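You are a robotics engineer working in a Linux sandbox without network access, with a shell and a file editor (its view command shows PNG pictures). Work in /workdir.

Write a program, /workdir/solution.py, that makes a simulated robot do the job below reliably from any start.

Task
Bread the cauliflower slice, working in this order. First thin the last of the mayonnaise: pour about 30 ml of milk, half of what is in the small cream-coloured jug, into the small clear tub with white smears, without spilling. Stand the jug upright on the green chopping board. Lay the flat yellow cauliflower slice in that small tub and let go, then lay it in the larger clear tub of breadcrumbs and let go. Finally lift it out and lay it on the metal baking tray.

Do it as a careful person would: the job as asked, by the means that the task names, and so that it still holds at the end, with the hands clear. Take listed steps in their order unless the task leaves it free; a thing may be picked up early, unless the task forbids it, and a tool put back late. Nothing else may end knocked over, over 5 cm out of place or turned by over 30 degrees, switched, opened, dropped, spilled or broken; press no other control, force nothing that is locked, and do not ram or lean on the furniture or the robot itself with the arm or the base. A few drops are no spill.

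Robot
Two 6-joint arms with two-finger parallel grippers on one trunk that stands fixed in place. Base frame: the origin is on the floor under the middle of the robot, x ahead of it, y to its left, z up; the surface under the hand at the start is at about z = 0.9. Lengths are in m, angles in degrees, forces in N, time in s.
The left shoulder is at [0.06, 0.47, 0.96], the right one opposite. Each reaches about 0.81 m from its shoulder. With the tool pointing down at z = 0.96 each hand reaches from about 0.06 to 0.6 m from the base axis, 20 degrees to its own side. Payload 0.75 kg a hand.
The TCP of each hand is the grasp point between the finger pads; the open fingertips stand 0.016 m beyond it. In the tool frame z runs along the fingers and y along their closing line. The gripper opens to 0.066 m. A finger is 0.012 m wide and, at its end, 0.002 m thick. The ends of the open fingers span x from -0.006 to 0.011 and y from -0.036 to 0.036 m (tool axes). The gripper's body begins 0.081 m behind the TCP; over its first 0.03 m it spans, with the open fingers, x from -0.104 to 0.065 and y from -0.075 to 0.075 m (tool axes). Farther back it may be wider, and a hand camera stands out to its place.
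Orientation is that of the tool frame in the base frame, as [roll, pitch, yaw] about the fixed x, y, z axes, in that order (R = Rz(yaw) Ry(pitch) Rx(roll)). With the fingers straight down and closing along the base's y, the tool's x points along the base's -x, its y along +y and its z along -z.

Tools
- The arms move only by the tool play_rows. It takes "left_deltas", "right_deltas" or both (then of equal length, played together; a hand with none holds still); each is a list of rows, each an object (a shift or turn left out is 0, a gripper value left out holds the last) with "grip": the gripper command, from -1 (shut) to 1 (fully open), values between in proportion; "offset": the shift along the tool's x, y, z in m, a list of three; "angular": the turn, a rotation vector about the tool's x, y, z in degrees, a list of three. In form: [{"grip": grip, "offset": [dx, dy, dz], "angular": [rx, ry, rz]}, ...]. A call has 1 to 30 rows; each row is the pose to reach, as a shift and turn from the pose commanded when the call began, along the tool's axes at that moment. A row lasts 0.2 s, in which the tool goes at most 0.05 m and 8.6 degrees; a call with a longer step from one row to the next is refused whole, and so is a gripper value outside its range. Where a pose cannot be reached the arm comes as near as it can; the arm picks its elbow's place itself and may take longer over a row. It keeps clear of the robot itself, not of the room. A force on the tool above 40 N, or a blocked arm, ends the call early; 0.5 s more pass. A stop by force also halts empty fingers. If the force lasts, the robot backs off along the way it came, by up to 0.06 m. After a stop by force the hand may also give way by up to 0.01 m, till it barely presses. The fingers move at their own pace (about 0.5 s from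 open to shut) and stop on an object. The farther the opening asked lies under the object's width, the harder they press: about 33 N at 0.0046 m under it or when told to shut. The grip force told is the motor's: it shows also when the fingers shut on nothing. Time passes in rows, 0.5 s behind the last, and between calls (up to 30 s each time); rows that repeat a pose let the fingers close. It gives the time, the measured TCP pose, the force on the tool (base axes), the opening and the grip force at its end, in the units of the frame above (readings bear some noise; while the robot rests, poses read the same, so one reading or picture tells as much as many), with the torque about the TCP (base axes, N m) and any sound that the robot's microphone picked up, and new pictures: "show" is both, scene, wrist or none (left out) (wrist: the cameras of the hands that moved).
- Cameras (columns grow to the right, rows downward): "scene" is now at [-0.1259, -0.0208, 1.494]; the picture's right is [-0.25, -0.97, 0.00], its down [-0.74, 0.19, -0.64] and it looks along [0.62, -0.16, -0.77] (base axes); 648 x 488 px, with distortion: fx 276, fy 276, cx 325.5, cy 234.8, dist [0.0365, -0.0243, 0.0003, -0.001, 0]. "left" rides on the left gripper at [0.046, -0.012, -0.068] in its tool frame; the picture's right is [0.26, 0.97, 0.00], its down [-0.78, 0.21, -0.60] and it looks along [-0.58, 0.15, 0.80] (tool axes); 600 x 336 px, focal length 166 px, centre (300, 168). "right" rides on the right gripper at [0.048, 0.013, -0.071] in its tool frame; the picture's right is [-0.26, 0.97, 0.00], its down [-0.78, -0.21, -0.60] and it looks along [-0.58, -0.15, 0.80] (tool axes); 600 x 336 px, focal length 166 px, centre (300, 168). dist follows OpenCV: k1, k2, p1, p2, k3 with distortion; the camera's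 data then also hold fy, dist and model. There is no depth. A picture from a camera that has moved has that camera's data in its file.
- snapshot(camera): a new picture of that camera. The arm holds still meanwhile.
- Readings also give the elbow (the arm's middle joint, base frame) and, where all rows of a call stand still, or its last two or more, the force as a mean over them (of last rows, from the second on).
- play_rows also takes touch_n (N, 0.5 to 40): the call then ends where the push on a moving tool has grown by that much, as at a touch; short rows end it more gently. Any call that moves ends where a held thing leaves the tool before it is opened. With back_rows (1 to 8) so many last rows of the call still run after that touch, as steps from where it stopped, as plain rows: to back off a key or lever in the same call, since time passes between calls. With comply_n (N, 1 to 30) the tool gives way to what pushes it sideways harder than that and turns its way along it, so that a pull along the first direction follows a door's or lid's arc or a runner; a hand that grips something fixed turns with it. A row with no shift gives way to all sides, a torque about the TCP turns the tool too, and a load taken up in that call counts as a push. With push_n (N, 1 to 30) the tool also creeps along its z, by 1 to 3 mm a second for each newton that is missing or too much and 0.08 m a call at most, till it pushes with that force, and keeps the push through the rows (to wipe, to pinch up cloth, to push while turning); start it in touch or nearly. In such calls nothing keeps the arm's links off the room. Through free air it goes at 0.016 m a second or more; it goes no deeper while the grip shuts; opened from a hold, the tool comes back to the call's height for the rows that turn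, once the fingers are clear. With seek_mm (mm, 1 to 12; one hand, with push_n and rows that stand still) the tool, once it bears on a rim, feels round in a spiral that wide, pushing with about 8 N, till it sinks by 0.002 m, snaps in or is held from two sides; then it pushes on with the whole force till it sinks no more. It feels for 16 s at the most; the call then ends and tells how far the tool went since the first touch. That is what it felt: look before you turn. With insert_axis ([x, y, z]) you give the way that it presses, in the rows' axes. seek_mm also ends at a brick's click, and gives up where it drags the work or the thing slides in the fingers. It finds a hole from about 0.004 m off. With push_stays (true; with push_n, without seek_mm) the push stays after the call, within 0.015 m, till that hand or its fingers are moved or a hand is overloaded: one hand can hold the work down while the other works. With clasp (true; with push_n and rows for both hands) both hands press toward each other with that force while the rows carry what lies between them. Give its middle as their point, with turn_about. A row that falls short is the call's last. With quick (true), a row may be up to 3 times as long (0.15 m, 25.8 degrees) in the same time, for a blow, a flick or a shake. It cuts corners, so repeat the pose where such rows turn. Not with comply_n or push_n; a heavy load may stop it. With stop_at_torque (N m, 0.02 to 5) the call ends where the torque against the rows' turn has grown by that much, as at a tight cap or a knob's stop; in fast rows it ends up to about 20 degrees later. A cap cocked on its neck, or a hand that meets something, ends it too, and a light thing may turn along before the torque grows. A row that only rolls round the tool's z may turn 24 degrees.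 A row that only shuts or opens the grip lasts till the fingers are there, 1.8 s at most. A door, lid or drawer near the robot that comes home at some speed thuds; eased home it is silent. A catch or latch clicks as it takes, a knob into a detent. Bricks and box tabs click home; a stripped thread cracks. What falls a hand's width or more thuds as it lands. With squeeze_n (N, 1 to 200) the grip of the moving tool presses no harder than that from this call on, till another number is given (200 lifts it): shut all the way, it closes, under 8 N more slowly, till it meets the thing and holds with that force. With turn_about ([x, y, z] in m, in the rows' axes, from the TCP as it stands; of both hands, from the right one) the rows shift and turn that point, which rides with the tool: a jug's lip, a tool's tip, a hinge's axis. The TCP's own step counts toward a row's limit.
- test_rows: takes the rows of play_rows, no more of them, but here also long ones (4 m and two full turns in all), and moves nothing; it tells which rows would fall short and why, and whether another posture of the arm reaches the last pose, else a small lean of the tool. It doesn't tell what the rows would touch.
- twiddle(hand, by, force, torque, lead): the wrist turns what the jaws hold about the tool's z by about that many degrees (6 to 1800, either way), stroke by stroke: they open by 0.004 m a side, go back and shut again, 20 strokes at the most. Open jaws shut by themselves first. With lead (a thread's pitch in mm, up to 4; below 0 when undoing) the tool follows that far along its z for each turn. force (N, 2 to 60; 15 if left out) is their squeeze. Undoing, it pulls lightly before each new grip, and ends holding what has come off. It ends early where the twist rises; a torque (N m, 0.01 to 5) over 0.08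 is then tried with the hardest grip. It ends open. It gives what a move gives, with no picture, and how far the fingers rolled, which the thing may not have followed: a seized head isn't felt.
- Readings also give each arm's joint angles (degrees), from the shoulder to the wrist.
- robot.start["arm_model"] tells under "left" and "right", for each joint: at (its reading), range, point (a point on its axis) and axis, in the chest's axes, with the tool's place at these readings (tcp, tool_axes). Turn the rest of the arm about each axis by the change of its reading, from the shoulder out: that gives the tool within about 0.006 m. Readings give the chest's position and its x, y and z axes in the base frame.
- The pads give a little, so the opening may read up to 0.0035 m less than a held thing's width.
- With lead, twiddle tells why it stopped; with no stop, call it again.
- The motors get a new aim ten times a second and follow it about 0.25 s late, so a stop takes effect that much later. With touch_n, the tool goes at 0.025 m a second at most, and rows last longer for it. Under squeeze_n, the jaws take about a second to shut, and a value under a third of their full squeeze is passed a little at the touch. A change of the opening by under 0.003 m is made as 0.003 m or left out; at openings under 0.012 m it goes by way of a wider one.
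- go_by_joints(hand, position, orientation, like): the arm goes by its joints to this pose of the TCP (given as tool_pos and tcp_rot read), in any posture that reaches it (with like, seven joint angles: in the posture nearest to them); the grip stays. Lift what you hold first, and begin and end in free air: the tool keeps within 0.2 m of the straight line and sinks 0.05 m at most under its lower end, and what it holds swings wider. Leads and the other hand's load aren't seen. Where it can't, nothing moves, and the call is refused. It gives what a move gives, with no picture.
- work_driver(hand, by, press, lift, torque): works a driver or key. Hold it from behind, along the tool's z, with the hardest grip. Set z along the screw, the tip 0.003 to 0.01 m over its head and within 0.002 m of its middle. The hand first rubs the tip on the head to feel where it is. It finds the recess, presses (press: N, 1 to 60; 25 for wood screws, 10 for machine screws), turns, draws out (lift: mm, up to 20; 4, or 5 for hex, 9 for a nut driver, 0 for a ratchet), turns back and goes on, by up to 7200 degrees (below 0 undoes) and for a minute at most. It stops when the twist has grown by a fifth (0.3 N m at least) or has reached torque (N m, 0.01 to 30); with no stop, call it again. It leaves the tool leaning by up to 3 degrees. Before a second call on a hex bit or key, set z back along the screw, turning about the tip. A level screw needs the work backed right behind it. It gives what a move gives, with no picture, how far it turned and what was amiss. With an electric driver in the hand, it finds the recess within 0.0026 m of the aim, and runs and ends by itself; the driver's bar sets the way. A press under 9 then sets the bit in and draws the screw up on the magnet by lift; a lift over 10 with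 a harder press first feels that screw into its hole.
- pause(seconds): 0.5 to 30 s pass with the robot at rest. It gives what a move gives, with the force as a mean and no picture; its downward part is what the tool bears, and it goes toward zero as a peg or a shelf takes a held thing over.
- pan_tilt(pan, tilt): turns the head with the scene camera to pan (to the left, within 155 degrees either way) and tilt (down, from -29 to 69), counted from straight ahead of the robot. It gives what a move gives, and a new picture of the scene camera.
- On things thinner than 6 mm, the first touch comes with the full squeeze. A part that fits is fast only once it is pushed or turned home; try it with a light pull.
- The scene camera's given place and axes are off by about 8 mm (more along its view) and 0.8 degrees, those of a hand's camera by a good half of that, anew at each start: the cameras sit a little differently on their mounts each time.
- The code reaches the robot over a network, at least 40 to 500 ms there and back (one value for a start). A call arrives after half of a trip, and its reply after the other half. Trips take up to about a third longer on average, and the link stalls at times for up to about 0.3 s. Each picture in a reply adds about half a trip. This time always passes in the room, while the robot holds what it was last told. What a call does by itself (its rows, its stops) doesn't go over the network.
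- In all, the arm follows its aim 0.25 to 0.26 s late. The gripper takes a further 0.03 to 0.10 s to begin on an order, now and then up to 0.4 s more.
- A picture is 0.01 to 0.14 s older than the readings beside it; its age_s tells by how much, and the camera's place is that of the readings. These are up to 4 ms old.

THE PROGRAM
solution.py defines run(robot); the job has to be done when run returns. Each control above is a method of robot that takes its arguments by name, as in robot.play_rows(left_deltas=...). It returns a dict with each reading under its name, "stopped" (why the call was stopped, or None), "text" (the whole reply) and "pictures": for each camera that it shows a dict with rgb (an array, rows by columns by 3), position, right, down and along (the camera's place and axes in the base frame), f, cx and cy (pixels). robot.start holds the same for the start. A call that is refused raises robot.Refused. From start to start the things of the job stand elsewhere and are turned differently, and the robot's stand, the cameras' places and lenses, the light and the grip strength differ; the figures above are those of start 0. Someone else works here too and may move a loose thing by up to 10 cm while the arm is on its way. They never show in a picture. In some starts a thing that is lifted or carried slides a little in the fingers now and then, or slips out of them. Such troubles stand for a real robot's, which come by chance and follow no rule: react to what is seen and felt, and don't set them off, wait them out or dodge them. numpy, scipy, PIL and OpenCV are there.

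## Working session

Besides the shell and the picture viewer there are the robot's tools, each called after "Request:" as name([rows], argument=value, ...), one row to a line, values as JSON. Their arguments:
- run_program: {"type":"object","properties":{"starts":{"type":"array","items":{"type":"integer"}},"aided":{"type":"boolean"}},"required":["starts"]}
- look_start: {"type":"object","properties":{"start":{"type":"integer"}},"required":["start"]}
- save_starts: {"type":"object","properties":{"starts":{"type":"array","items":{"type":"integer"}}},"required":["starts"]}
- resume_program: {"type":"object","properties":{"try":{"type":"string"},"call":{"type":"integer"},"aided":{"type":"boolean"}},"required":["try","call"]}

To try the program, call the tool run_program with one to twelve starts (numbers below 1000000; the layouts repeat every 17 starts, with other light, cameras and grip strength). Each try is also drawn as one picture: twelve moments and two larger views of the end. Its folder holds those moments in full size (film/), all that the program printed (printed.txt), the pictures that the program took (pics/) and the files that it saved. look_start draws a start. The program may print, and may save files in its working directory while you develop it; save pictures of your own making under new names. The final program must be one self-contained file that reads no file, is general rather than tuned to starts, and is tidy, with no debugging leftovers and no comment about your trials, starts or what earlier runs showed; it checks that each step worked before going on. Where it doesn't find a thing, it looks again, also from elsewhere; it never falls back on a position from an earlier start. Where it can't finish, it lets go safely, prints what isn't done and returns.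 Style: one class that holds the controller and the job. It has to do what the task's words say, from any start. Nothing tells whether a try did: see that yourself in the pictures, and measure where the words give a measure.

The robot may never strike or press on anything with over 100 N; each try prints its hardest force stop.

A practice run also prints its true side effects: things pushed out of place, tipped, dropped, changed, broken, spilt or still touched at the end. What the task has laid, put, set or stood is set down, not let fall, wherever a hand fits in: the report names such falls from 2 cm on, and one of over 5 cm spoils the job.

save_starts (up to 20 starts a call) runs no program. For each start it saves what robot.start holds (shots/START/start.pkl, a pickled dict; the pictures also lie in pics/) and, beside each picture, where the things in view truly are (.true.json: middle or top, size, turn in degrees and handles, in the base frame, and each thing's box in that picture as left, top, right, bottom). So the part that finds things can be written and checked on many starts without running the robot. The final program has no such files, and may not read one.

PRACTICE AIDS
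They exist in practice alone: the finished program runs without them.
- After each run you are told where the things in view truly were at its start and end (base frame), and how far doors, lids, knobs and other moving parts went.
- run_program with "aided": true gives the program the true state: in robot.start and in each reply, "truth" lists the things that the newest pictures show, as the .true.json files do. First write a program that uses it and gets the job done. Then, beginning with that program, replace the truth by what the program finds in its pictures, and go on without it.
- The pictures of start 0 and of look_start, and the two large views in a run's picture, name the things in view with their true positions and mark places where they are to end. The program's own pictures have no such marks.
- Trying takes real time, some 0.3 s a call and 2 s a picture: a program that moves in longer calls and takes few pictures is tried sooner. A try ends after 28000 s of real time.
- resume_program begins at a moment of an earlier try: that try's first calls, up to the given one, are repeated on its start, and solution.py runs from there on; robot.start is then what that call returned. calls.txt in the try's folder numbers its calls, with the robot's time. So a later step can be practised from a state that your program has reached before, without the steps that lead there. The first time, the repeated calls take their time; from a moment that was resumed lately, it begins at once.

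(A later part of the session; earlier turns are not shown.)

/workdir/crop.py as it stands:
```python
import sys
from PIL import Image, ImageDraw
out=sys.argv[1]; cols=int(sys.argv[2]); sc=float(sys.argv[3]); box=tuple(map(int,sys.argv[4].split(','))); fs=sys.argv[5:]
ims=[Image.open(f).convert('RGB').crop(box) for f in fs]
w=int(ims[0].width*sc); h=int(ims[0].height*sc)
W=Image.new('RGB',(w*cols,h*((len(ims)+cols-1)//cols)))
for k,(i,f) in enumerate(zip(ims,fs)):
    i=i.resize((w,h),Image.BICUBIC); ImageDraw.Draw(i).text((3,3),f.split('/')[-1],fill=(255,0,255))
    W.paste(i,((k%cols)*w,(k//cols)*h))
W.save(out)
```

View /workdir/v/a.png

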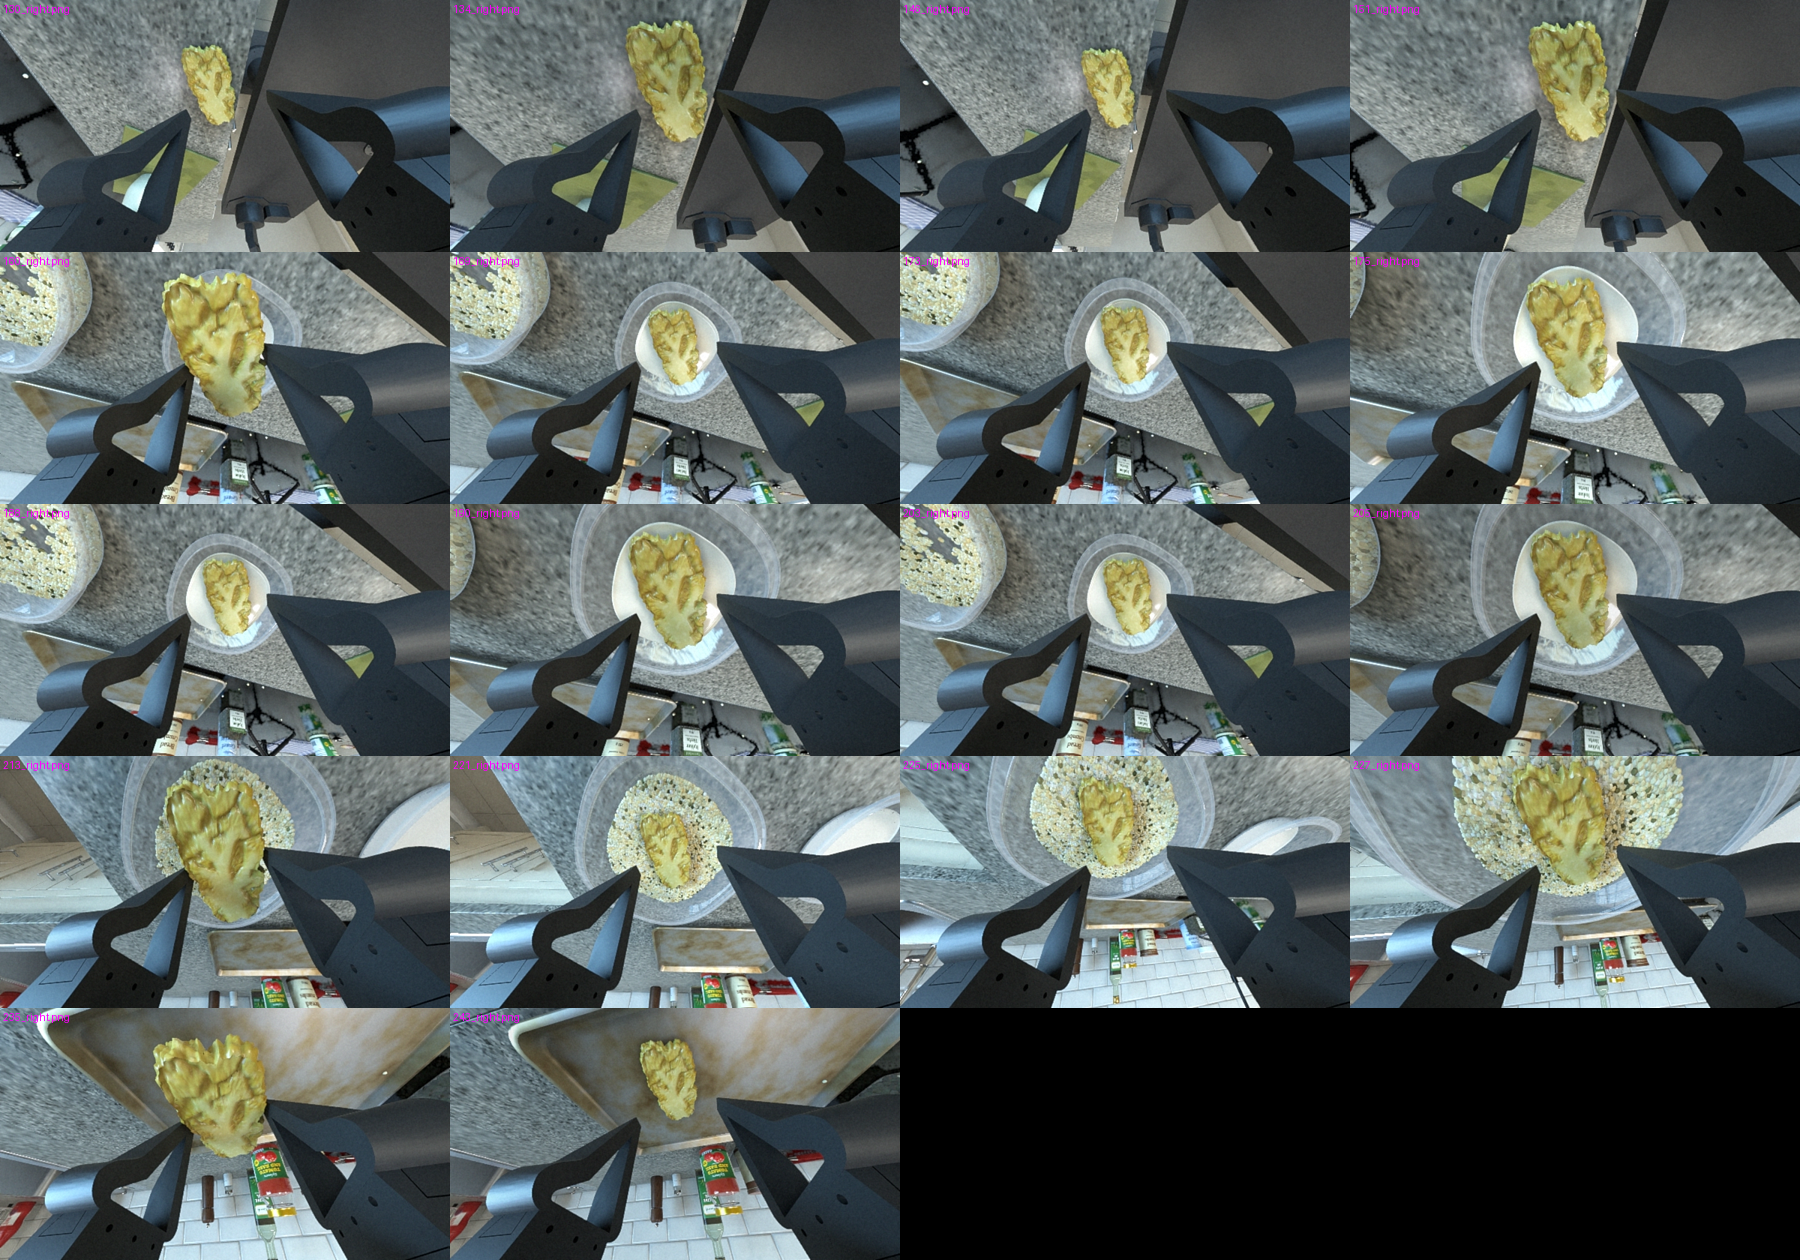

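View /workdir/v/b.png

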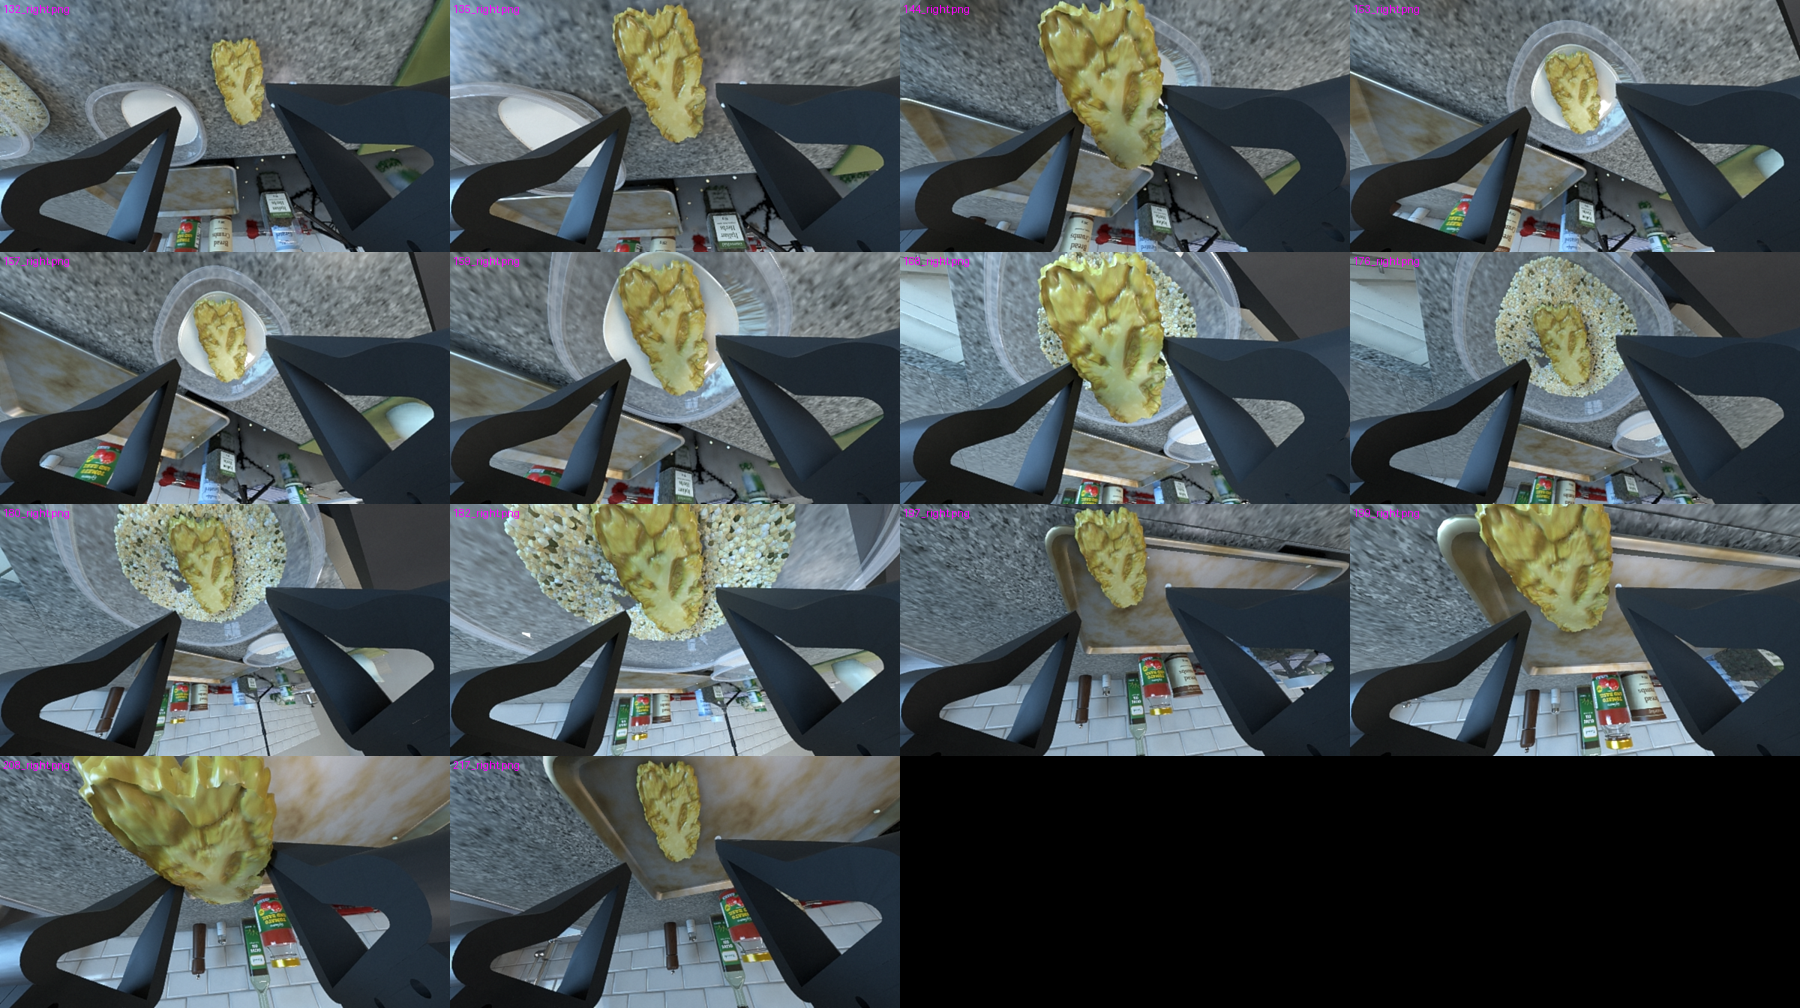

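```bash
cd /workdir && sed -n 700,1050p solution.py
```

```text
        """Go through free air by the joints to the posture q."""
        if q is None:
            raise RuntimeError("a place that the arm needs is out of its reach")
        p, R = forward(self.arm, q)[:2]
        self.now = self.robot.go_by_joints(
            hand="right", position=p.tolist(), like=np.insert(q, 2, 0).tolist(),
            orientation=Rotation.from_matrix(R).as_euler("xyz", degrees=True).tolist())
        stopped, self.way = self.now["stopped"], np.zeros(6)
        self.aim = self.joints() if stopped else inverse(self.arm, p, R, self.joints())[0]
        self.check_hold()
        if stopped:
            raise RuntimeError("the arm is held up")

    def bend_wrist_down(self):
        """High over the counter, bring the wrist from its pouring side back to the usual one."""
        if self.joints()[4] < 0:
            self.rise()
            for bend in (-40, 40):
                self.swing(np.array([30, -10, 80, -75, bend, 75.0]))

    def rise(self, height=COUNTER + 0.17):
        """Lift the tool as it is turned, drawing it in where the arm is too short for that."""
        p, R = self.pose()
        inward = unit((self.shoulder - p) * [1, 1, 0])
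        for draw in np.arange(0, 0.2, 0.02):
            goal = p + (height - p[2]) * UP + draw * inward
            path = self.trace([(goal, R)])
            if p[2] < height - 0.01 and path is not None and path[-1][2] > 35:
                return self.move((goal, R), step=0.012)

    def grip(self, opening, rows=1, **options):
        row = {"grip": float(np.clip(2 * opening / OPEN - 1, -1, 1))}
        self.now = self.robot.play_rows(right_deltas=[row] * rows, **options)
        return self.now["right_opening"]

    def release(self, *openings):
        """Open step by step, with the arm so aimed that it neither sinks nor rises as it comes free."""
        self.holds = None
        for opening in openings:
            q, self.way = self.joints(), np.zeros(6)
            self.play([q - 0.6 * self.lag(q, -np.ones(6)) - 0.4 * self.lag(q, np.ones(6))])
            self.grip(opening, rows=2)

    def take(self, name, p, R):
        """Note that the fingers hold this thing, which now has this pose."""
        at, frame = self.pose()
        self.holds, self.held = name, (frame.T @ (p - at), frame.T @ R)

    def held_pose(self):
        p, R = self.pose()
        return p + R @ self.held[0], R @ self.held[1]

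    def holding(self, p, R):
        """The tool's pose that gives the held thing this pose."""
        frame = R @ self.held[1].T
        return p - frame @ self.held[0], frame

    def check_hold(self):
        """Raise if what the fingers should hold has left them."""
        slipped = self.holds == "slice" and "left the tool" in str(self.now["stopped"])
        if slipped or self.holds and self.now["right_opening"] < LEAST_OPENING[self.holds]:
            name, self.holds = self.holds, None
            raise RuntimeError(f"the {name} is not in the fingers")

    # ------------------------------------------------------------ cameras and calibration

    def scene(self):
        cam = nudged(camera(self.robot.snapshot(camera="scene")["pictures"]["scene"]), self.scene_error)
        cam.grey = self.map.grey
        return cam

    def look(self, learn=False):
        """A picture of the hand's camera, in its true place. It can also improve the calibration."""
        cam = camera(self.robot.snapshot(camera="right")["pictures"]["right"])
        if self.mount is None:
            p, R = self.read_pose()
            self.mount = placed(cam, R.T @ (cam.p - p), R.T @ cam.R)
        view = Record(cam=cam, q=self.joints(), opening=self.now["right_opening"])
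        if learn:
            self.learn_from(view)
        cam = self.hand_camera(view)
        cam.free, cam.grey = self.beside_fingers(view), self.hand_grey
        return cam

    def learn_from(self, view):
        """Add a view of the hand's camera to the calibration, if it matches the map of the counter."""
        if len(self.fingers) < 4 and view.opening > OPEN - 0.002:
            self.find_fingers(view)
        before = self.error, self.scene_error
        for reach in 0.06, 0.009:
            view.pairs = match_counter(self.hand_camera(view), nudged(self.map, self.scene_error), reach)
            if view.pairs is None:
                self.error, self.scene_error = before
                return
            self.calibrate(self.views + [view])
        view.grey = [np.median(sample(blur(layer, 2), view.pairs[0])) for layer in cv2.split(view.cam.rgb)]
        self.views.append(view)
        self.hand_grey = np.median([view.grey for view in self.views], axis=0)

    def hand_camera(self, view, error=None):
        error = self.error if error is None else error
        p, R = self.pose(view.q, error)
        mount = nudged(self.mount, error[12:])
        return placed(view.cam, p + R @ mount.p, R @ mount.R)

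    def beside_fingers(self, view):
        """Mask of the picture's part that the fingers don't hide."""
        mount = nudged(self.mount, self.error[12:])
        free = np.ones(view.cam.rgb.shape[:2], np.uint8)
        for side in (1, -1):
            corners = FINGER.copy()
            corners[:, 1] = side * (corners[:, 1] + view.opening / 2)
            cv2.fillConvexPoly(free, cv2.convexHull(project(mount, corners).astype(np.int32)), 0)
        return cv2.erode(free, np.ones((7, 7), np.uint8)).astype(np.float32)

    def find_fingers(self, view):
        """Measure the fingertips' outline: it tells how the camera sits on the hand."""
        image = np.log(blur(view.cam.rgb.mean(2), 0.6) + 15)
        points, normals = finger_outline(view.opening)
        across = outward(self.mount, points, normals)[1]
        steps = np.arange(-0.015, 0.0151, 0.001)
        shifts = np.stack(np.meshgrid(steps, steps, steps), -1).reshape(-1, 1, 3)
        pixels = project(self.mount, points - shifts)
        contrast = sample(image, pixels - 2 * across) - sample(image, pixels + 2 * across)
        pixels = pixels[np.minimum(contrast, 0.5).mean(1).argmax()]
        edges, fall = find_edges(np.exp(image), pixels, across, 2.5)
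        good = fall > 15
        if good.mean() > 0.6:
            self.fingers.append((points[good], edges[good], across[good]))

    def calibrate(self, views):
        """Find the errors of the arm and the cameras that make all their pictures agree."""
        spread = np.r_[[2.5] * 6, 0.003, 0.003, 0.002, [0.002] * 3, [0.004] * 3, [0.008] * 3,
                       [0.008] * 3, [0.014] * 3]

        def misfit(x):
            scene, mount = nudged(self.map, x[18:]), nudged(self.mount, x[12:18])
            parts = [x / spread]
            for view in views:
                gap = (on_level(self.hand_camera(view, x[:18]), view.pairs[0], COUNTER)
                       - on_level(scene, view.pairs[1], COUNTER))
                parts.append(gap[:, :2].ravel() / 0.005)
            for points, edges, across in self.fingers:
                parts.append(((project(mount, points) - edges) * across).sum(1) / 0.6)
            return np.concatenate(parts)

        result = least_squares(misfit, np.r_[self.error, self.scene_error], x_scale=spread,
                               loss="soft_l1", max_nfev=12)
        self.error, self.scene_error = result.x[:18], result.x[18:]

    def survey(self):
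        """Clear the head's view, map the counter and calibrate the arm against that map."""
        self.robot.go_by_joints(hand="left", position=[0.29, 0.6, 1.18], orientation=[180, 0, -150])
        self.swing(PARKED)
        self.now = self.robot.pan_tilt(pan=-9, tilt=47)
        self.map = camera(self.now["pictures"]["scene"])
        rgb, seen, _ = plan_view(self.map, (0.22, -0.6), (0.52, 0.5), COUNTER, 0.003)
        self.map.grey = np.median(blur(rgb, 2)[seen], axis=0)
        if self.see("tray", [self.map]) is not None:
            pixels = np.moveaxis(np.indices(self.map.free.shape)[::-1], 0, -1)
            self.map.free *= outside(TRAY, self.places["tray"], on_level(self.map, pixels, TRAY.z)) > 0
        for q in LOOKOUTS:
            self.swing(q)
            self.look(learn=True)
            if len(self.views) >= 3:
                return
        raise RuntimeError("the cameras' pictures of the counter don't match")

    def see(self, name, cams, area=WORK, **options):
        """The place (x, y, yaw) of a thing in these pictures, or None."""
        finder, least = FINDERS[name]
        place, score = finder(cams, area, **options)
        unmoved = name in self.places and np.linalg.norm(place[:2] - self.places[name][:2]) < 0.015
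        if score < least * (0.5 if unmoved and name != "jug" else 1):
            return None
        self.places[name] = place
        return place

    def find(self, name):
        """Where a thing is now. If need be, the arm swings aside and the hand's camera looks too."""
        place = self.see(name, [self.scene()])
        for waist in (10, 65, 35, 0 if self.holds else -25):
            if place is None:
                self.rise()
                self.swing(np.r_[waist, self.joints()[1:]])
                cams = [self.scene(), self.look()]
                place = self.see(name, cams)
                place = self.see(name, cams[::-1]) if place is None else place
        if place is None:
            raise RuntimeError(f"the {name} is nowhere to be seen")
        return place

    # ------------------------------------------------------------ the jug

    def posture(self, p, R):
        """Joint angles for a pose with the wrist bent the usual way, or None."""
        radial = heading(p - self.shoulder)
        aside = wrap(heading(R[:, 2]) - radial)
        bent = np.clip(2 * aside, -70, 70)
        q = self.solve(p, R, np.array([radial - 0.4 * aside, 20, 85, bent, 50, -1.2 * bent]))
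        return q if q is not None and abs(aside) < 100 and q[4] > 10 else None

    @staticmethod
    def neck_grip(jug, azimuth):
        R = tool_axes(azimuth, 25)
        return standing(jug)[0] + JUG_NECK - R @ PAD, R

    def way_to_neck(self, jug):
        """The azimuth that suits the arm best, of those that keep the fingers off spout and handle."""
        options = []
        for azimuth in jug[2] + np.add.outer([0, 180], [-20, -10, 0, 10, 20]).ravel():
            q = self.posture(*self.neck_grip(jug, azimuth))
            if q is not None:
                options.append((abs(q[4] - 30) + max(45 - q[2], 0), azimuth))
        if not options:
            raise RuntimeError("the jug is out of the arm's reach")
        return min(options)[1]

    def look_at_jug(self):
        """Look at the jug from beside; gives its x, y, yaw and height over the counter."""
        jug = self.find("jug")
        self.bend_wrist_down()
        self.rise()
        radial = heading(jug[:2] - self.shoulder[:2])
        aside = wrap(jug[2] + 90 - radial, 180)
        for most, back in ((40, 0.13), (25, 0.18), (10, 0.22)):
            azimuth = radial + np.clip(aside, -most, most)
            view = np.r_[jug[:2], COUNTER + 0.2] - yawed(azimuth) @ [back, 0, 0]
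            q = self.posture(view, tool_axes(azimuth, 60))
            if q is not None:
                self.swing(q)
                wrist = self.look(learn=True)
                seen = self.see("jug", [self.scene(), wrist], around(jug, 0.18))
                if seen is not None:
                    return np.r_[seen, self.floor_under(seen) - COUNTER]
        raise RuntimeError("the jug is not where it was")

    def take_jug(self):
        """Measure the jug from nearer and nearer, take it by its neck and lift it."""
        self.grip(OPEN)
        jug = self.look_at_jug()
        azimuth = self.way_to_neck(jug)
        p, R = self.neck_grip(jug, azimuth)
        near = p - 0.12 * R[:, 2] + 0.05 * UP, tool_axes(azimuth, 42)
        if self.trace([near]) is None:
            self.swing(self.posture(near[0] + 0.05 * UP, near[1]))
        self.move(near)
        for back, shift, spin in ((0.12, 0.012, 5), (0.075, 0.005, 2), (0.045, 0.002, 1)):
            p, R = self.neck_grip(jug, azimuth)
            self.move((p - back * R[:, 2], R), step=0.012, within=0.0015 if back < 0.05 else None)
            before = jug
            jug, fit = fit_jug([self.look()], standing, jug, np.array([shift, shift, spin, 0.002]))
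            if fit < 0.55 or np.linalg.norm(jug[:2] - before[:2]) > 3 * shift:
                raise RuntimeError("the jug is not where it was")
        p, R = self.neck_grip(jug, azimuth)
        self.move((p, R), step=0.006, within=0.0015)
        self.grip(0, rows=8, squeeze_n=GENTLE)
        if self.now["right_opening"] > 0.064:
            raise RuntimeError("the fingers missed the jug's neck")
        self.places["jug"] = jug[:3]
        self.take("jug", *standing(jug))
        self.check_hold()
        self.move((p + 0.07 * UP, R), step=0.008)

    def measure_held_jug(self):
        """Find how the jug lies in the fingers; tells whether it could be made out."""
        cam = self.look()
        (p, R), axes = self.held_pose(), self.pose()[1]

        def pose_of(x):
            frame = turn(axes @ np.radians(x[3:])) @ R
            return p + R @ (JUG_NECK + x[:3]) - frame @ JUG_NECK, frame

        for slide in (0, -0.008, -0.016, -0.022):
            x, fit = fit_jug([cam], pose_of, np.array([0, 0, slide, 0, 0, 0]),
                             np.array([0.003, 0.002, 0.005, 1, 8, 1]), (20, 10, 5, 3))
            if fit > 0.62:
                self.take("jug", *pose_of(x))
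                return True
        return False

    def check_jug_grip(self, seen=True):
        """Stand the jug down again if it has slid or swung in the fingers."""
        slid = np.linalg.norm(self.held[0] + self.held[1] @ JUG_NECK - PAD)
        if not seen or slid > 0.009 or self.held_pose()[1][2, 2] < np.cos(np.radians(10)):
            self.put_back()
            raise RuntimeError("the jug doesn't sit well in the fingers")

    def hold_jug(self):
        if self.holds != "jug":
            self.take_jug()
        self.check_jug_grip(self.measure_held_jug())

    def bend_wrist_left(self):
        """Swing the hand from right to left through the straight wrist: from there it can roll to pour."""
        if self.joints()[4] > 0:
            p, R = self.pose()
            aside = wrap(heading(R[:, 2]) - heading(p - self.shoulder))
            right, ahead, left = (yawed(angle - aside) @ R for angle in (-22, 0, 28))
            if aside > -8:
                self.move((p, ahead @ turn([0, np.radians(18), 0])), angle=2)
            self.move((p, right), angle=2)
            q = self.joints()
            goal = self.solve(p, left, q * [1, 1, 1, 1, -1, 1])
            if goal is None:
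                raise RuntimeError("a place that the arm needs is out of its reach")
            self.follow(np.linspace(q, goal, 16)[1:], free=True)
            self.aim = inverse(self.arm, *forward(self.arm, self.aim)[:2], self.joints())[0]
            if self.joints()[4] > 0:
                raise RuntimeError("the wrist doesn't swing over")

    def pouring(self, tub, tilt):
        """Tool pose with the jug's lip over the tub, and jug and hand just above the rim.

        The jug tilts toward the lower finger, so that its weight doesn't twist it in the grip.
        """
        lean = yawed(POUR_HEADING) @ turn([0, np.radians(tilt), 0])
        foot = np.r_[tub[:2], 0] - yawed(POUR_HEADING) @ [0.006, 0, 0] - lean @ JUG_WALL[-1]
        p, R = self.holding(foot, lean @ yawed(15 - heading(self.held[1][1])))
        lowest = min(foot[2] + (JUG_WALL @ lean[2]).min() - np.interp(tilt, (0, 50), (0.042, 0.022)),
                     p[2] + (HAND @ R[2]).min() - 0.012)
        return p + (SMALL_TUB.z - lowest) * UP, R

    def jug_tilt(self):
        """How far the held jug leans the way it pours."""
        ahead, _, up = self.held_pose()[1][:, 2] @ yawed(POUR_HEADING)
        return np.degrees(np.arctan2(ahead, up))

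    def tilt_jug(self, tub, tilt, **options):
        now = self.jug_tilt()
        tilts = np.linspace(now, tilt, int(abs(tilt - now) / 15) + 2)[1:]
        self.move(*[self.pouring(tub, t) for t in tilts], **options)

    def watch_tub(self, tub):
        """Lightness of the small tub's floor. The tub has to be under the jug's lip still."""
        scene = self.scene()
        place = self.see("small tub", [scene], around(tub, 0.19))
        floor = tub_floor(scene, tub)
        if place is None or np.linalg.norm(place[:2] - tub[:2]) > 0.015:
            raise RuntimeError("the small tub is not where it was")
        return floor.mean()

    def tilt_to_first_drop(self, tub):
        """Tilt the jug little by little; gives the tilt at which the tub's floor began to grow lighter."""
        tilts, floors = [], []
        for tilt in np.arange(63, 92, TILT_STEP):
            self.move(self.pouring(tub, tilt), angle=0.4)
            tilts.append(self.jug_tilt())
            floors.append(self.watch_tub(tub))
            rise = floors / np.median(floors[-8:])
            if rise[-1] > 1.04:
```

```bash
cd /workdir && sed -n 1050,1400p solution.py
```

```text
            if rise[-1] > 1.04:
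                dry = np.flatnonzero(rise < 1.02)[-1]
                return np.interp(1.02, rise[dry:dry + 2], tilts[dry:dry + 2])
        raise RuntimeError("no milk comes out of the jug")

    def tilt_to_dose(self, tub):
        """The tilt of the first drop tells the fill, and from it follows the tilt that lets the dose out."""
        self.tilt_jug(tub, 50, step=0.01, angle=3, within=0.004)
        self.measure_held_jug()
        self.watch_tub(tub)
        self.tilt_jug(tub, 62, angle=1.5, within=0.004)
        self.first_drop = self.first_drop or self.tilt_to_first_drop(tub)
        fill = np.interp(self.first_drop, TILTS, KEPT)
        dose = 0.75 * DOSE + 0.25 * fill / 2
        last = np.interp(fill - dose - CLING, KEPT[::-1], TILTS[::-1])
        tilt = self.jug_tilt()
        while self.jug_tilt() < last - 0.4 and tilt < last + 3:
            tilt += min(TILT_STEP, last - self.jug_tilt())
            self.move(self.pouring(tub, tilt), angle=0.4)
            self.watch_tub(tub)
        self.now = self.robot.pause(seconds=3)

    def pour_milk(self):
        """Pour the dose into the small tub, right the jug, and see that the milk is there."""
        self.hold_jug()
        self.bend_wrist_left()
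        tub = self.find("small tub")
        self.move(self.pouring(tub, 0), step=0.012, angle=3)
        self.grip(0, rows=3, squeeze_n=FIRM)
        self.measure_held_jug()
        self.check_jug_grip()
        try:
            self.tilt_to_dose(tub)
        finally:
            self.tilt_jug(tub, min(self.jug_tilt(), 60), angle=3)
            self.now = self.robot.pause(seconds=1)
            self.tilt_jug(tub, 0, step=0.012, angle=3)
        if np.median(tub_floor(self.scene(), self.find("small tub"))) < 1.45:
            self.first_drop = None
            raise RuntimeError("the milk doesn't cover the tub's floor")

    def jug_stand(self, board):
        """The place on the board that is best for the arm, well inside and away from the slice."""
        options, q = [], self.joints()
        for u in np.linspace(-0.11, 0.11, 12):
            for v in np.linspace(-0.06, 0.06, 7):
                xy = board[:2] + yawed(board[2])[:2, :2] @ [u, v]
                room = min(-outside(BOARD, board, xy), 0.07)
                apart = min(np.linalg.norm(xy - self.places["slice"][:2]), 0.21)
                for turned in (12, 24, 36):
                    place = np.r_[xy, heading(xy - self.shoulder[:2]) + turned - heading(self.held[1][2])]
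                    if np.linalg.norm(xy - self.shoulder[:2]) < 0.82:
                        low = self.solve(*self.holding(*standing(place, BOARD.z + 0.03)), q)
                        if low is not None:
                            ease = min(low[2], 50) + min(abs(low[4]), 24) / 2 - turned / 20
                            options.append((room + 0.6 * apart + 0.002 * ease, place))
        for _, place in sorted(options, key=lambda option: -option[0]):
            p, R = self.holding(*standing(place, BOARD.z))
            above = p + 0.06 * UP + 0.03 * unit(np.r_[self.shoulder[:2] - place[:2], 0]), R
            if self.trace([above, (p + 0.03 * UP, R), (p, R), (p - 0.07 * R[:, 2], R)]) is not None:
                return place, above
        raise RuntimeError("the board is out of the arm's reach")

    def carry_jug_to_board(self):
        if self.holds != "jug":
            self.hold_jug()
        self.bend_wrist_left()
        board = self.find("board")
        self.find("slice")
        place, above = self.jug_stand(board)
        self.move(above, step=0.015, angle=3)
        self.measure_held_jug()
        board = self.see("board", [self.scene()], around(board, 0.3))
        if board is None or outside(BOARD, board, place) > -0.032:
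            raise RuntimeError("the board is not where it was")
        self.set_jug_down(place, BOARD.z)

    def jug_on_board(self):
        """Swing the arm aside and see whether the jug stands upright and well within the board."""
        self.rise()
        self.swing(np.r_[10, self.joints()[1:]])
        return outside(BOARD, self.find("board"), self.find("jug")) < -0.025

    def stand_jug(self):
        """Stand the jug on the board, and see that it stands there."""
        if self.holds == "jug" or not self.jug_on_board():
            self.carry_jug_to_board()
            if not self.jug_on_board():
                raise RuntimeError("the jug doesn't stand on the board")

    def set_jug_down(self, place, z):
        """Lower the jug till it stands, open and draw the fingers back."""
        p, R = self.holding(*standing(place, z))
        self.move((p + 0.02 * UP, R), step=0.008, within=0.003)
        self.move((p - 0.004 * UP, R), step=0.004, free=False)
        if self.pose()[0][2] - p[2] > 0.012:
            raise RuntimeError("the jug doesn't come down")
        self.release(OPEN - 0.003, OPEN)
        p = p + 0.006 * UP
        self.move((p - 0.006 * R[:, 2], R), (p - 0.085 * R[:, 2], R), step=0.006)

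    # ------------------------------------------------------------ the slice

    def floor_under(self, place):
        """Height of what a thing at this place lies on."""
        for name, shape, height in (("small tub", SMALL_TUB, 0.004), ("crumb tub", CRUMB_TUB, 0.004),
                                    ("tray", TRAY, 0.004), ("board", BOARD, 0.007)):
            if name in self.places and outside(shape, self.places[name], place) < 0:
                return COUNTER + height
        return COUNTER

    def way_to_slice(self, place, leans):
        """Tool poses to look at the slice, to come down on it and to pinch its middle, or None."""
        radial = unit(np.r_[place[:2] - self.shoulder[:2], 0])
        azimuth = heading(radial) + wrap(place[2] - heading(radial), 180)
        for least_bend in (35, 24, 16):
            for lean in leans:
                for aslant in (0, 3, 6):
                    R = turn(np.radians(aslant) * np.cross(radial, UP)) @ tool_axes(azimuth, 90 - lean)
                    p = np.r_[place[:2], self.floor_under(place) + 0.008 + 0.0004 * aslant] - R @ PINCH
                    poses = [(p + 0.085 * UP - 0.03 * radial, R), (p + 0.03 * UP, R), (p, R)]
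                    q = self.solve(*poses[0], np.r_[heading(radial), DOWNWARD, heading(radial) - azimuth])
                    path = None if q is None else self.trace(poses, q)
                    if path is not None and path[:, 2].min() > least_bend:
                        return Record(posture=q, view=poses[0], above=poses[1], pinch=poses[2])
        return None

    def draw_slice_in(self, place):
        """With the open fingers, rake a slice toward the arm that lies too far off for a pinch."""
        radial = unit(np.r_[place[:2] - self.shoulder[:2], 0])
        depth = np.hypot(*(radial @ yawed(place[2]))[:2] * SLICE.size)
        edge = np.r_[place[:2], self.floor_under(place) + 0.011] + depth * radial
        pull = np.linalg.norm(place[:2] - self.shoulder[:2]) - 0.565
        steep = tool_axes(heading(radial), 70)
        end = edge + (0.01 - pull) * radial - steep @ PINCH
        for lean in (25, 30, 35, 40):
            R = tool_axes(heading(radial), 90 - lean)
            start = edge + 0.03 * radial - R @ PINCH
            poses = [(start + 0.11 * UP - 0.08 * radial, R), (start + 0.025 * UP, R), (start, R),
                     (end, steep), (end + 0.02 * UP + 0.012 * radial, steep),
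                     (end + 0.09 * UP - 0.02 * radial, steep)]
            q = self.solve(*poses[0], np.r_[heading(radial), DOWNWARD, 0])
            path = None if q is None else self.trace(poses, q)
            if pull > 0 and path is not None and path[:, 2].min() > 18:
                self.rise()
                self.swing(q)
                self.move(poses[1], within=0.003)
                return self.move(*poses[2:], step=0.007, free=False)
        raise RuntimeError("the slice is out of the arm's reach")

    def look_at_slice(self, place, floor, learn=False):
        """The slice's place as the hand's camera sees it, and by how much that differs from `place`."""
        seen = self.see("slice", [self.look(learn)], around(place, 0.14), z=floor + 0.014)
        if seen is None:
            raise RuntimeError("the slice is not where it was")
        turned = abs(np.radians(wrap(seen[2] - place[2], 180)))
        return seen, np.linalg.norm(seen[:2] - place[:2]) + 0.03 * turned

    def come_over_slice(self, leans):
        """Bring the open fingers just over the slice's middle, looking on the way. Gives its place."""
        place = self.find("slice")
        for _ in range(6):
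            floor = self.floor_under(place)
            way = self.way_to_slice(place, leans)
            if way is None:
                self.draw_slice_in(place)
                place = self.find("slice")
                continue
            if np.linalg.norm(self.pose()[0] - way.view[0]) > 0.08 or self.trace([way.view]) is None:
                self.rise()
                inward = unit((self.shoulder - way.view[0]) * [1, 1, 0])
                self.swing(self.solve(way.view[0] + 0.05 * (UP + inward), way.view[1], way.posture))
            self.move(way.view)
            place, change = self.look_at_slice(place, floor, learn=len(self.views) < 8)
            way = self.way_to_slice(place, leans)
            if way is None or change > 0.03:
                continue
            if np.linalg.norm(turn_vector(way.above[1] @ self.pose()[1].T)) > 1:
                continue
            self.move(way.above, step=0.012, within=0.002)
            seen, change = self.look_at_slice(place, floor)
            if change < 0.01:
                return place
            self.move(way.view, step=0.012)
            place = seen
        raise RuntimeError("the slice doesn't stay in its place")

    def take_slice(self, leans):
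        """Pinch the slice gently across its middle and lift it."""
        self.grip(OPEN)
        self.bend_wrist_down()
        place = self.come_over_slice(leans)
        way = self.way_to_slice(place, leans)
        self.move(way.pinch, step=0.005, free=False)
        if 0.003 < self.pose()[0][2] - way.pinch[0][2] < 0.011:
            self.settle(*way.pinch, 0.002, rounds=1)
        if self.pose()[0][2] - way.pinch[0][2] > 0.007:
            raise RuntimeError("a finger came down on the slice")
        self.grip(0, rows=8, squeeze_n=5.5)
        self.take("slice", np.r_[place[:2], self.floor_under(place)], yawed(heading(-way.pinch[1][:, 0])))
        self.check_hold()
        self.move(way.above, step=0.005)
        self.move(way.view, step=0.012)

    def slice_goal(self, name):
        """Where the slice is to lie: along a diagonal of a tub, or on the near part of the tray."""
        place = self.places[name]
        radial = heading(place[:2] - self.shoulder[:2])
        if name == "tray":
            axes = yawed(place[2])[:2, :2]
            room = np.subtract(TRAY.size, 0.095)
            xy = place[:2] + axes @ np.clip((self.shoulder[:2] - place[:2]) @ axes, -room, room)
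            return np.r_[xy, heading(xy - self.shoulder[:2])]
        return np.r_[place[:2], radial + wrap(place[2] + 45 - radial, 90)]

    def laying(self, place, z):
        """Tool pose that lays the held slice here; where the arm is short, with its far end raised a bit."""
        foot, level = standing(place, z)
        radial = unit((foot - self.shoulder) * [1, 1, 0])
        for lean in (0, 4, 8, 12):
            p, R = self.holding(foot, turn(np.radians(lean) * np.cross(radial, UP)) @ level)
            q = self.solve(p + 0.045 * UP, R, np.r_[heading(radial), DOWNWARD, heading(radial) - place[2]])
            if q is not None and q[2] > 33:
                break
        return p, R

    def lay_slice(self, name):
        """Carry the slice over its goal, look again, lower it till it lies and let go."""
        if self.see(name, [self.scene()]) is None and name not in self.places:
            self.find(name)
        for _ in range(3):
            goal = self.slice_goal(name)
            p, R = self.laying(goal, COUNTER + 0.004)
            radial = unit((p - self.shoulder) * [1, 1, 0])
            self.carry(p + 0.075 * UP - 0.02 * radial, R)
            cams = [self.scene(), self.look()]
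            self.measure_held_slice(cams[1])
            if self.see(name, cams, around(self.places[name], 0.36 if name == "tray" else 0.24)) is None:
                self.find(name)
            elif np.linalg.norm(self.slice_goal(name)[:2] - goal[:2]) < 0.02:
                break
        else:
            raise RuntimeError(f"the {name} doesn't stay in its place")
        self.set_slice_down(self.slice_goal(name), COUNTER + 0.004)

    def carry(self, p, R):
        """Take the held slice to this pose on a level above the tubs."""
        at, frame = self.pose()
        self.move((np.r_[at[:2], max(at[2], p[2])], frame), (p, R), step=0.02, angle=5)

    def measure_held_slice(self, cam):
        """Find how the slice lies in the fingers."""
        p, R = self.held_pose()
        place, score = see_slice([cam], around(p, 0.09), p[2] + 0.014)
        if score > 0.45:
            self.take("slice", np.r_[place[:2], p[2]], yawed(wrap(place[2] - heading(R[:, 0]), 180)) @ R)

    def set_slice_down(self, place, z):
        """Lower the slice till it lies, let go and lift the hand clear."""
        p, R = self.laying(place, z)
        self.move((p + 0.045 * UP, R), step=0.012, within=0.002)
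        self.move((p - 0.003 * UP, R), step=0.005, free=False)
        if self.pose()[0][2] - p[2] > 0.014:
            raise RuntimeError("the slice doesn't come down")
        self.release(OPEN)
        self.move((p + 0.03 * UP, R), step=0.005)
        self.move((p + 0.085 * UP - 0.03 * unit((p - self.shoulder) * [1, 1, 0]), R), step=0.012)

    def put_slice(self, name, shape):
        """Lay the slice in a tub or on the tray, and see that it lies there."""
        if self.holds != "slice":
            self.take_slice((20, 25) if name == "tray" else (0, 5, 10, 15, 20, 25, 30))
        self.lay_slice(name)
        laid = self.slice_goal(name)
        cams = [self.scene(), self.look()]
        place = self.see("slice", cams[::-1], around(laid, 0.12), z=COUNTER + 0.018)
        self.see(name, cams, around(self.places[name], 0.36 if name == "tray" else 0.24))
        if place is None or outside(shape, self.places[name], place) > -0.05:
            raise RuntimeError(f"the slice doesn't lie where it should at the {name}")

    # ------------------------------------------------------------ the job

    def recover(self):
        """After a mishap: free an empty hand from what it is near, and lift it."""
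        if self.holds is None and self.pose()[0][2] < COUNTER + 0.1:
            self.grip(OPEN, rows=3)
            p, R = self.pose()
            self.move((p - 0.06 * R[:, 2], R), step=0.008)
        self.rise()

    def put_back(self):
        """Set the held thing down where it was taken from."""
        place = self.places[self.holds]
        if self.holds == "jug":
            place = np.r_[place[:2], heading(self.held_pose()[1][:, 0])]
        z = self.floor_under(place)
        p, R = self.holding(*standing(place, z))
        self.move((p + 0.06 * UP, R), step=0.012, angle=3)
        (self.set_jug_down if self.holds == "jug" else self.set_slice_down)(place, z)

    def let_go(self):
        """Leave the hand empty and clear of everything."""
        if self.holds:
            self.put_back()
        self.bend_wrist_down()
        self.rise()
        self.swing(PARKED)

    def attempt(self, step, tries):
        """Do a step, again after each mishap. Gives the last mishap, or None once it has worked."""
        mishap = None
        for _ in range(tries):
            try:
                if mishap:
                    with suppress(RuntimeError):
                        self.recover()
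                return step()
            except (RuntimeError, ValueError, cv2.error, self.robot.Refused) as trouble:
                mishap = trouble
        return mishap

    def work(self):
        steps = {"look over the counter": self.survey,
                 "pour the milk into the small tub": self.pour_milk,
                 "stand the jug on the board": self.stand_jug,
                 "lay the slice in the small tub": lambda: self.put_slice("small tub", SMALL_TUB),
                 "lay the slice in the breadcrumbs": lambda: self.put_slice("crumb tub", CRUMB_TUB),
                 "lay the slice on the tray": lambda: self.put_slice("tray", TRAY)}
        for number, step in enumerate(steps.values()):
            mishap = self.attempt(step, 7)
            if mishap:
                print(f"Not done, as {mishap}:", "; ".join(list(steps)[number:]))
                break
        mishap = self.attempt(self.let_go, 2)
        if mishap:
            print(f"The hand is not clear, as {mishap}")


def run(robot):
    Cook(robot).work()
```

```bash
cd /workdir && d=runs/056_start130/pics && python crop.py v/a.png 3 0.95 0,0,648,488 $d/178_scene.png $d/188_scene.png $d/195_scene.png $d/205_scene.png $d/207_scene.png $d/216_scene.png
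sed -n 170,225p runs/056_start130/calls.txt | cut -c1-200
d=runs/056_start131/pics && python crop.py v/b.png 4 0.75 0,0,600,336 $d/138_right.png $d/142_right.png $d/150_right.png $d/153_right.png $d/162_right.png $d/173_right.png $d/177_right.png $d/179_right.png $d/188_right.png $d/196_right.png $d/200_right.png $d/202_right.png $d/211_right.png $d/219_right.png
d=runs/056_start132/pics && python crop.py v/c.png 4 0.75 0,0,600,336 $d/145_right.png $d/148_right.png $d/152_right.png $d/154_right.png $d/163_right.png $d/174_right.png $d/178_right.png $d/182_right.png $d/191_right.png $d/204_right.png $d/208_right.png $d/210_right.png $d/219_right.png $d/227_right.png
```

```text
170 262.7 s play_rows
171 263.6 s go_by_joints
172 265.3 s play_rows
173 267.6 s play_rows
174 268.8 s play_rows
175 269.6 s play_rows
176 269.8 s snapshot
177 271.7 s play_rows
178 271.9 s snapshot
179 276.0 s play_rows
180 276.1 s snapshot
181 278.2 s play_rows
182 281.3 s play_rows
183 283.2 s play_rows
184 285.1 s play_rows
185 285.3 s snapshot
186 287.4 s play_rows
187 287.6 s snapshot
188 287.8 s snapshot
189 291.0 s play_rows
190 291.9 s play_rows
191 294.6 s play_rows
192 295.5 s play_rows
193 296.8 s play_rows
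194 298.7 s play_rows
195 300.6 s play_rows
196 300.7 s snapshot
197 301.0 s snapshot
198 303.6 s play_rows
199 305.3 s go_by_joints
```

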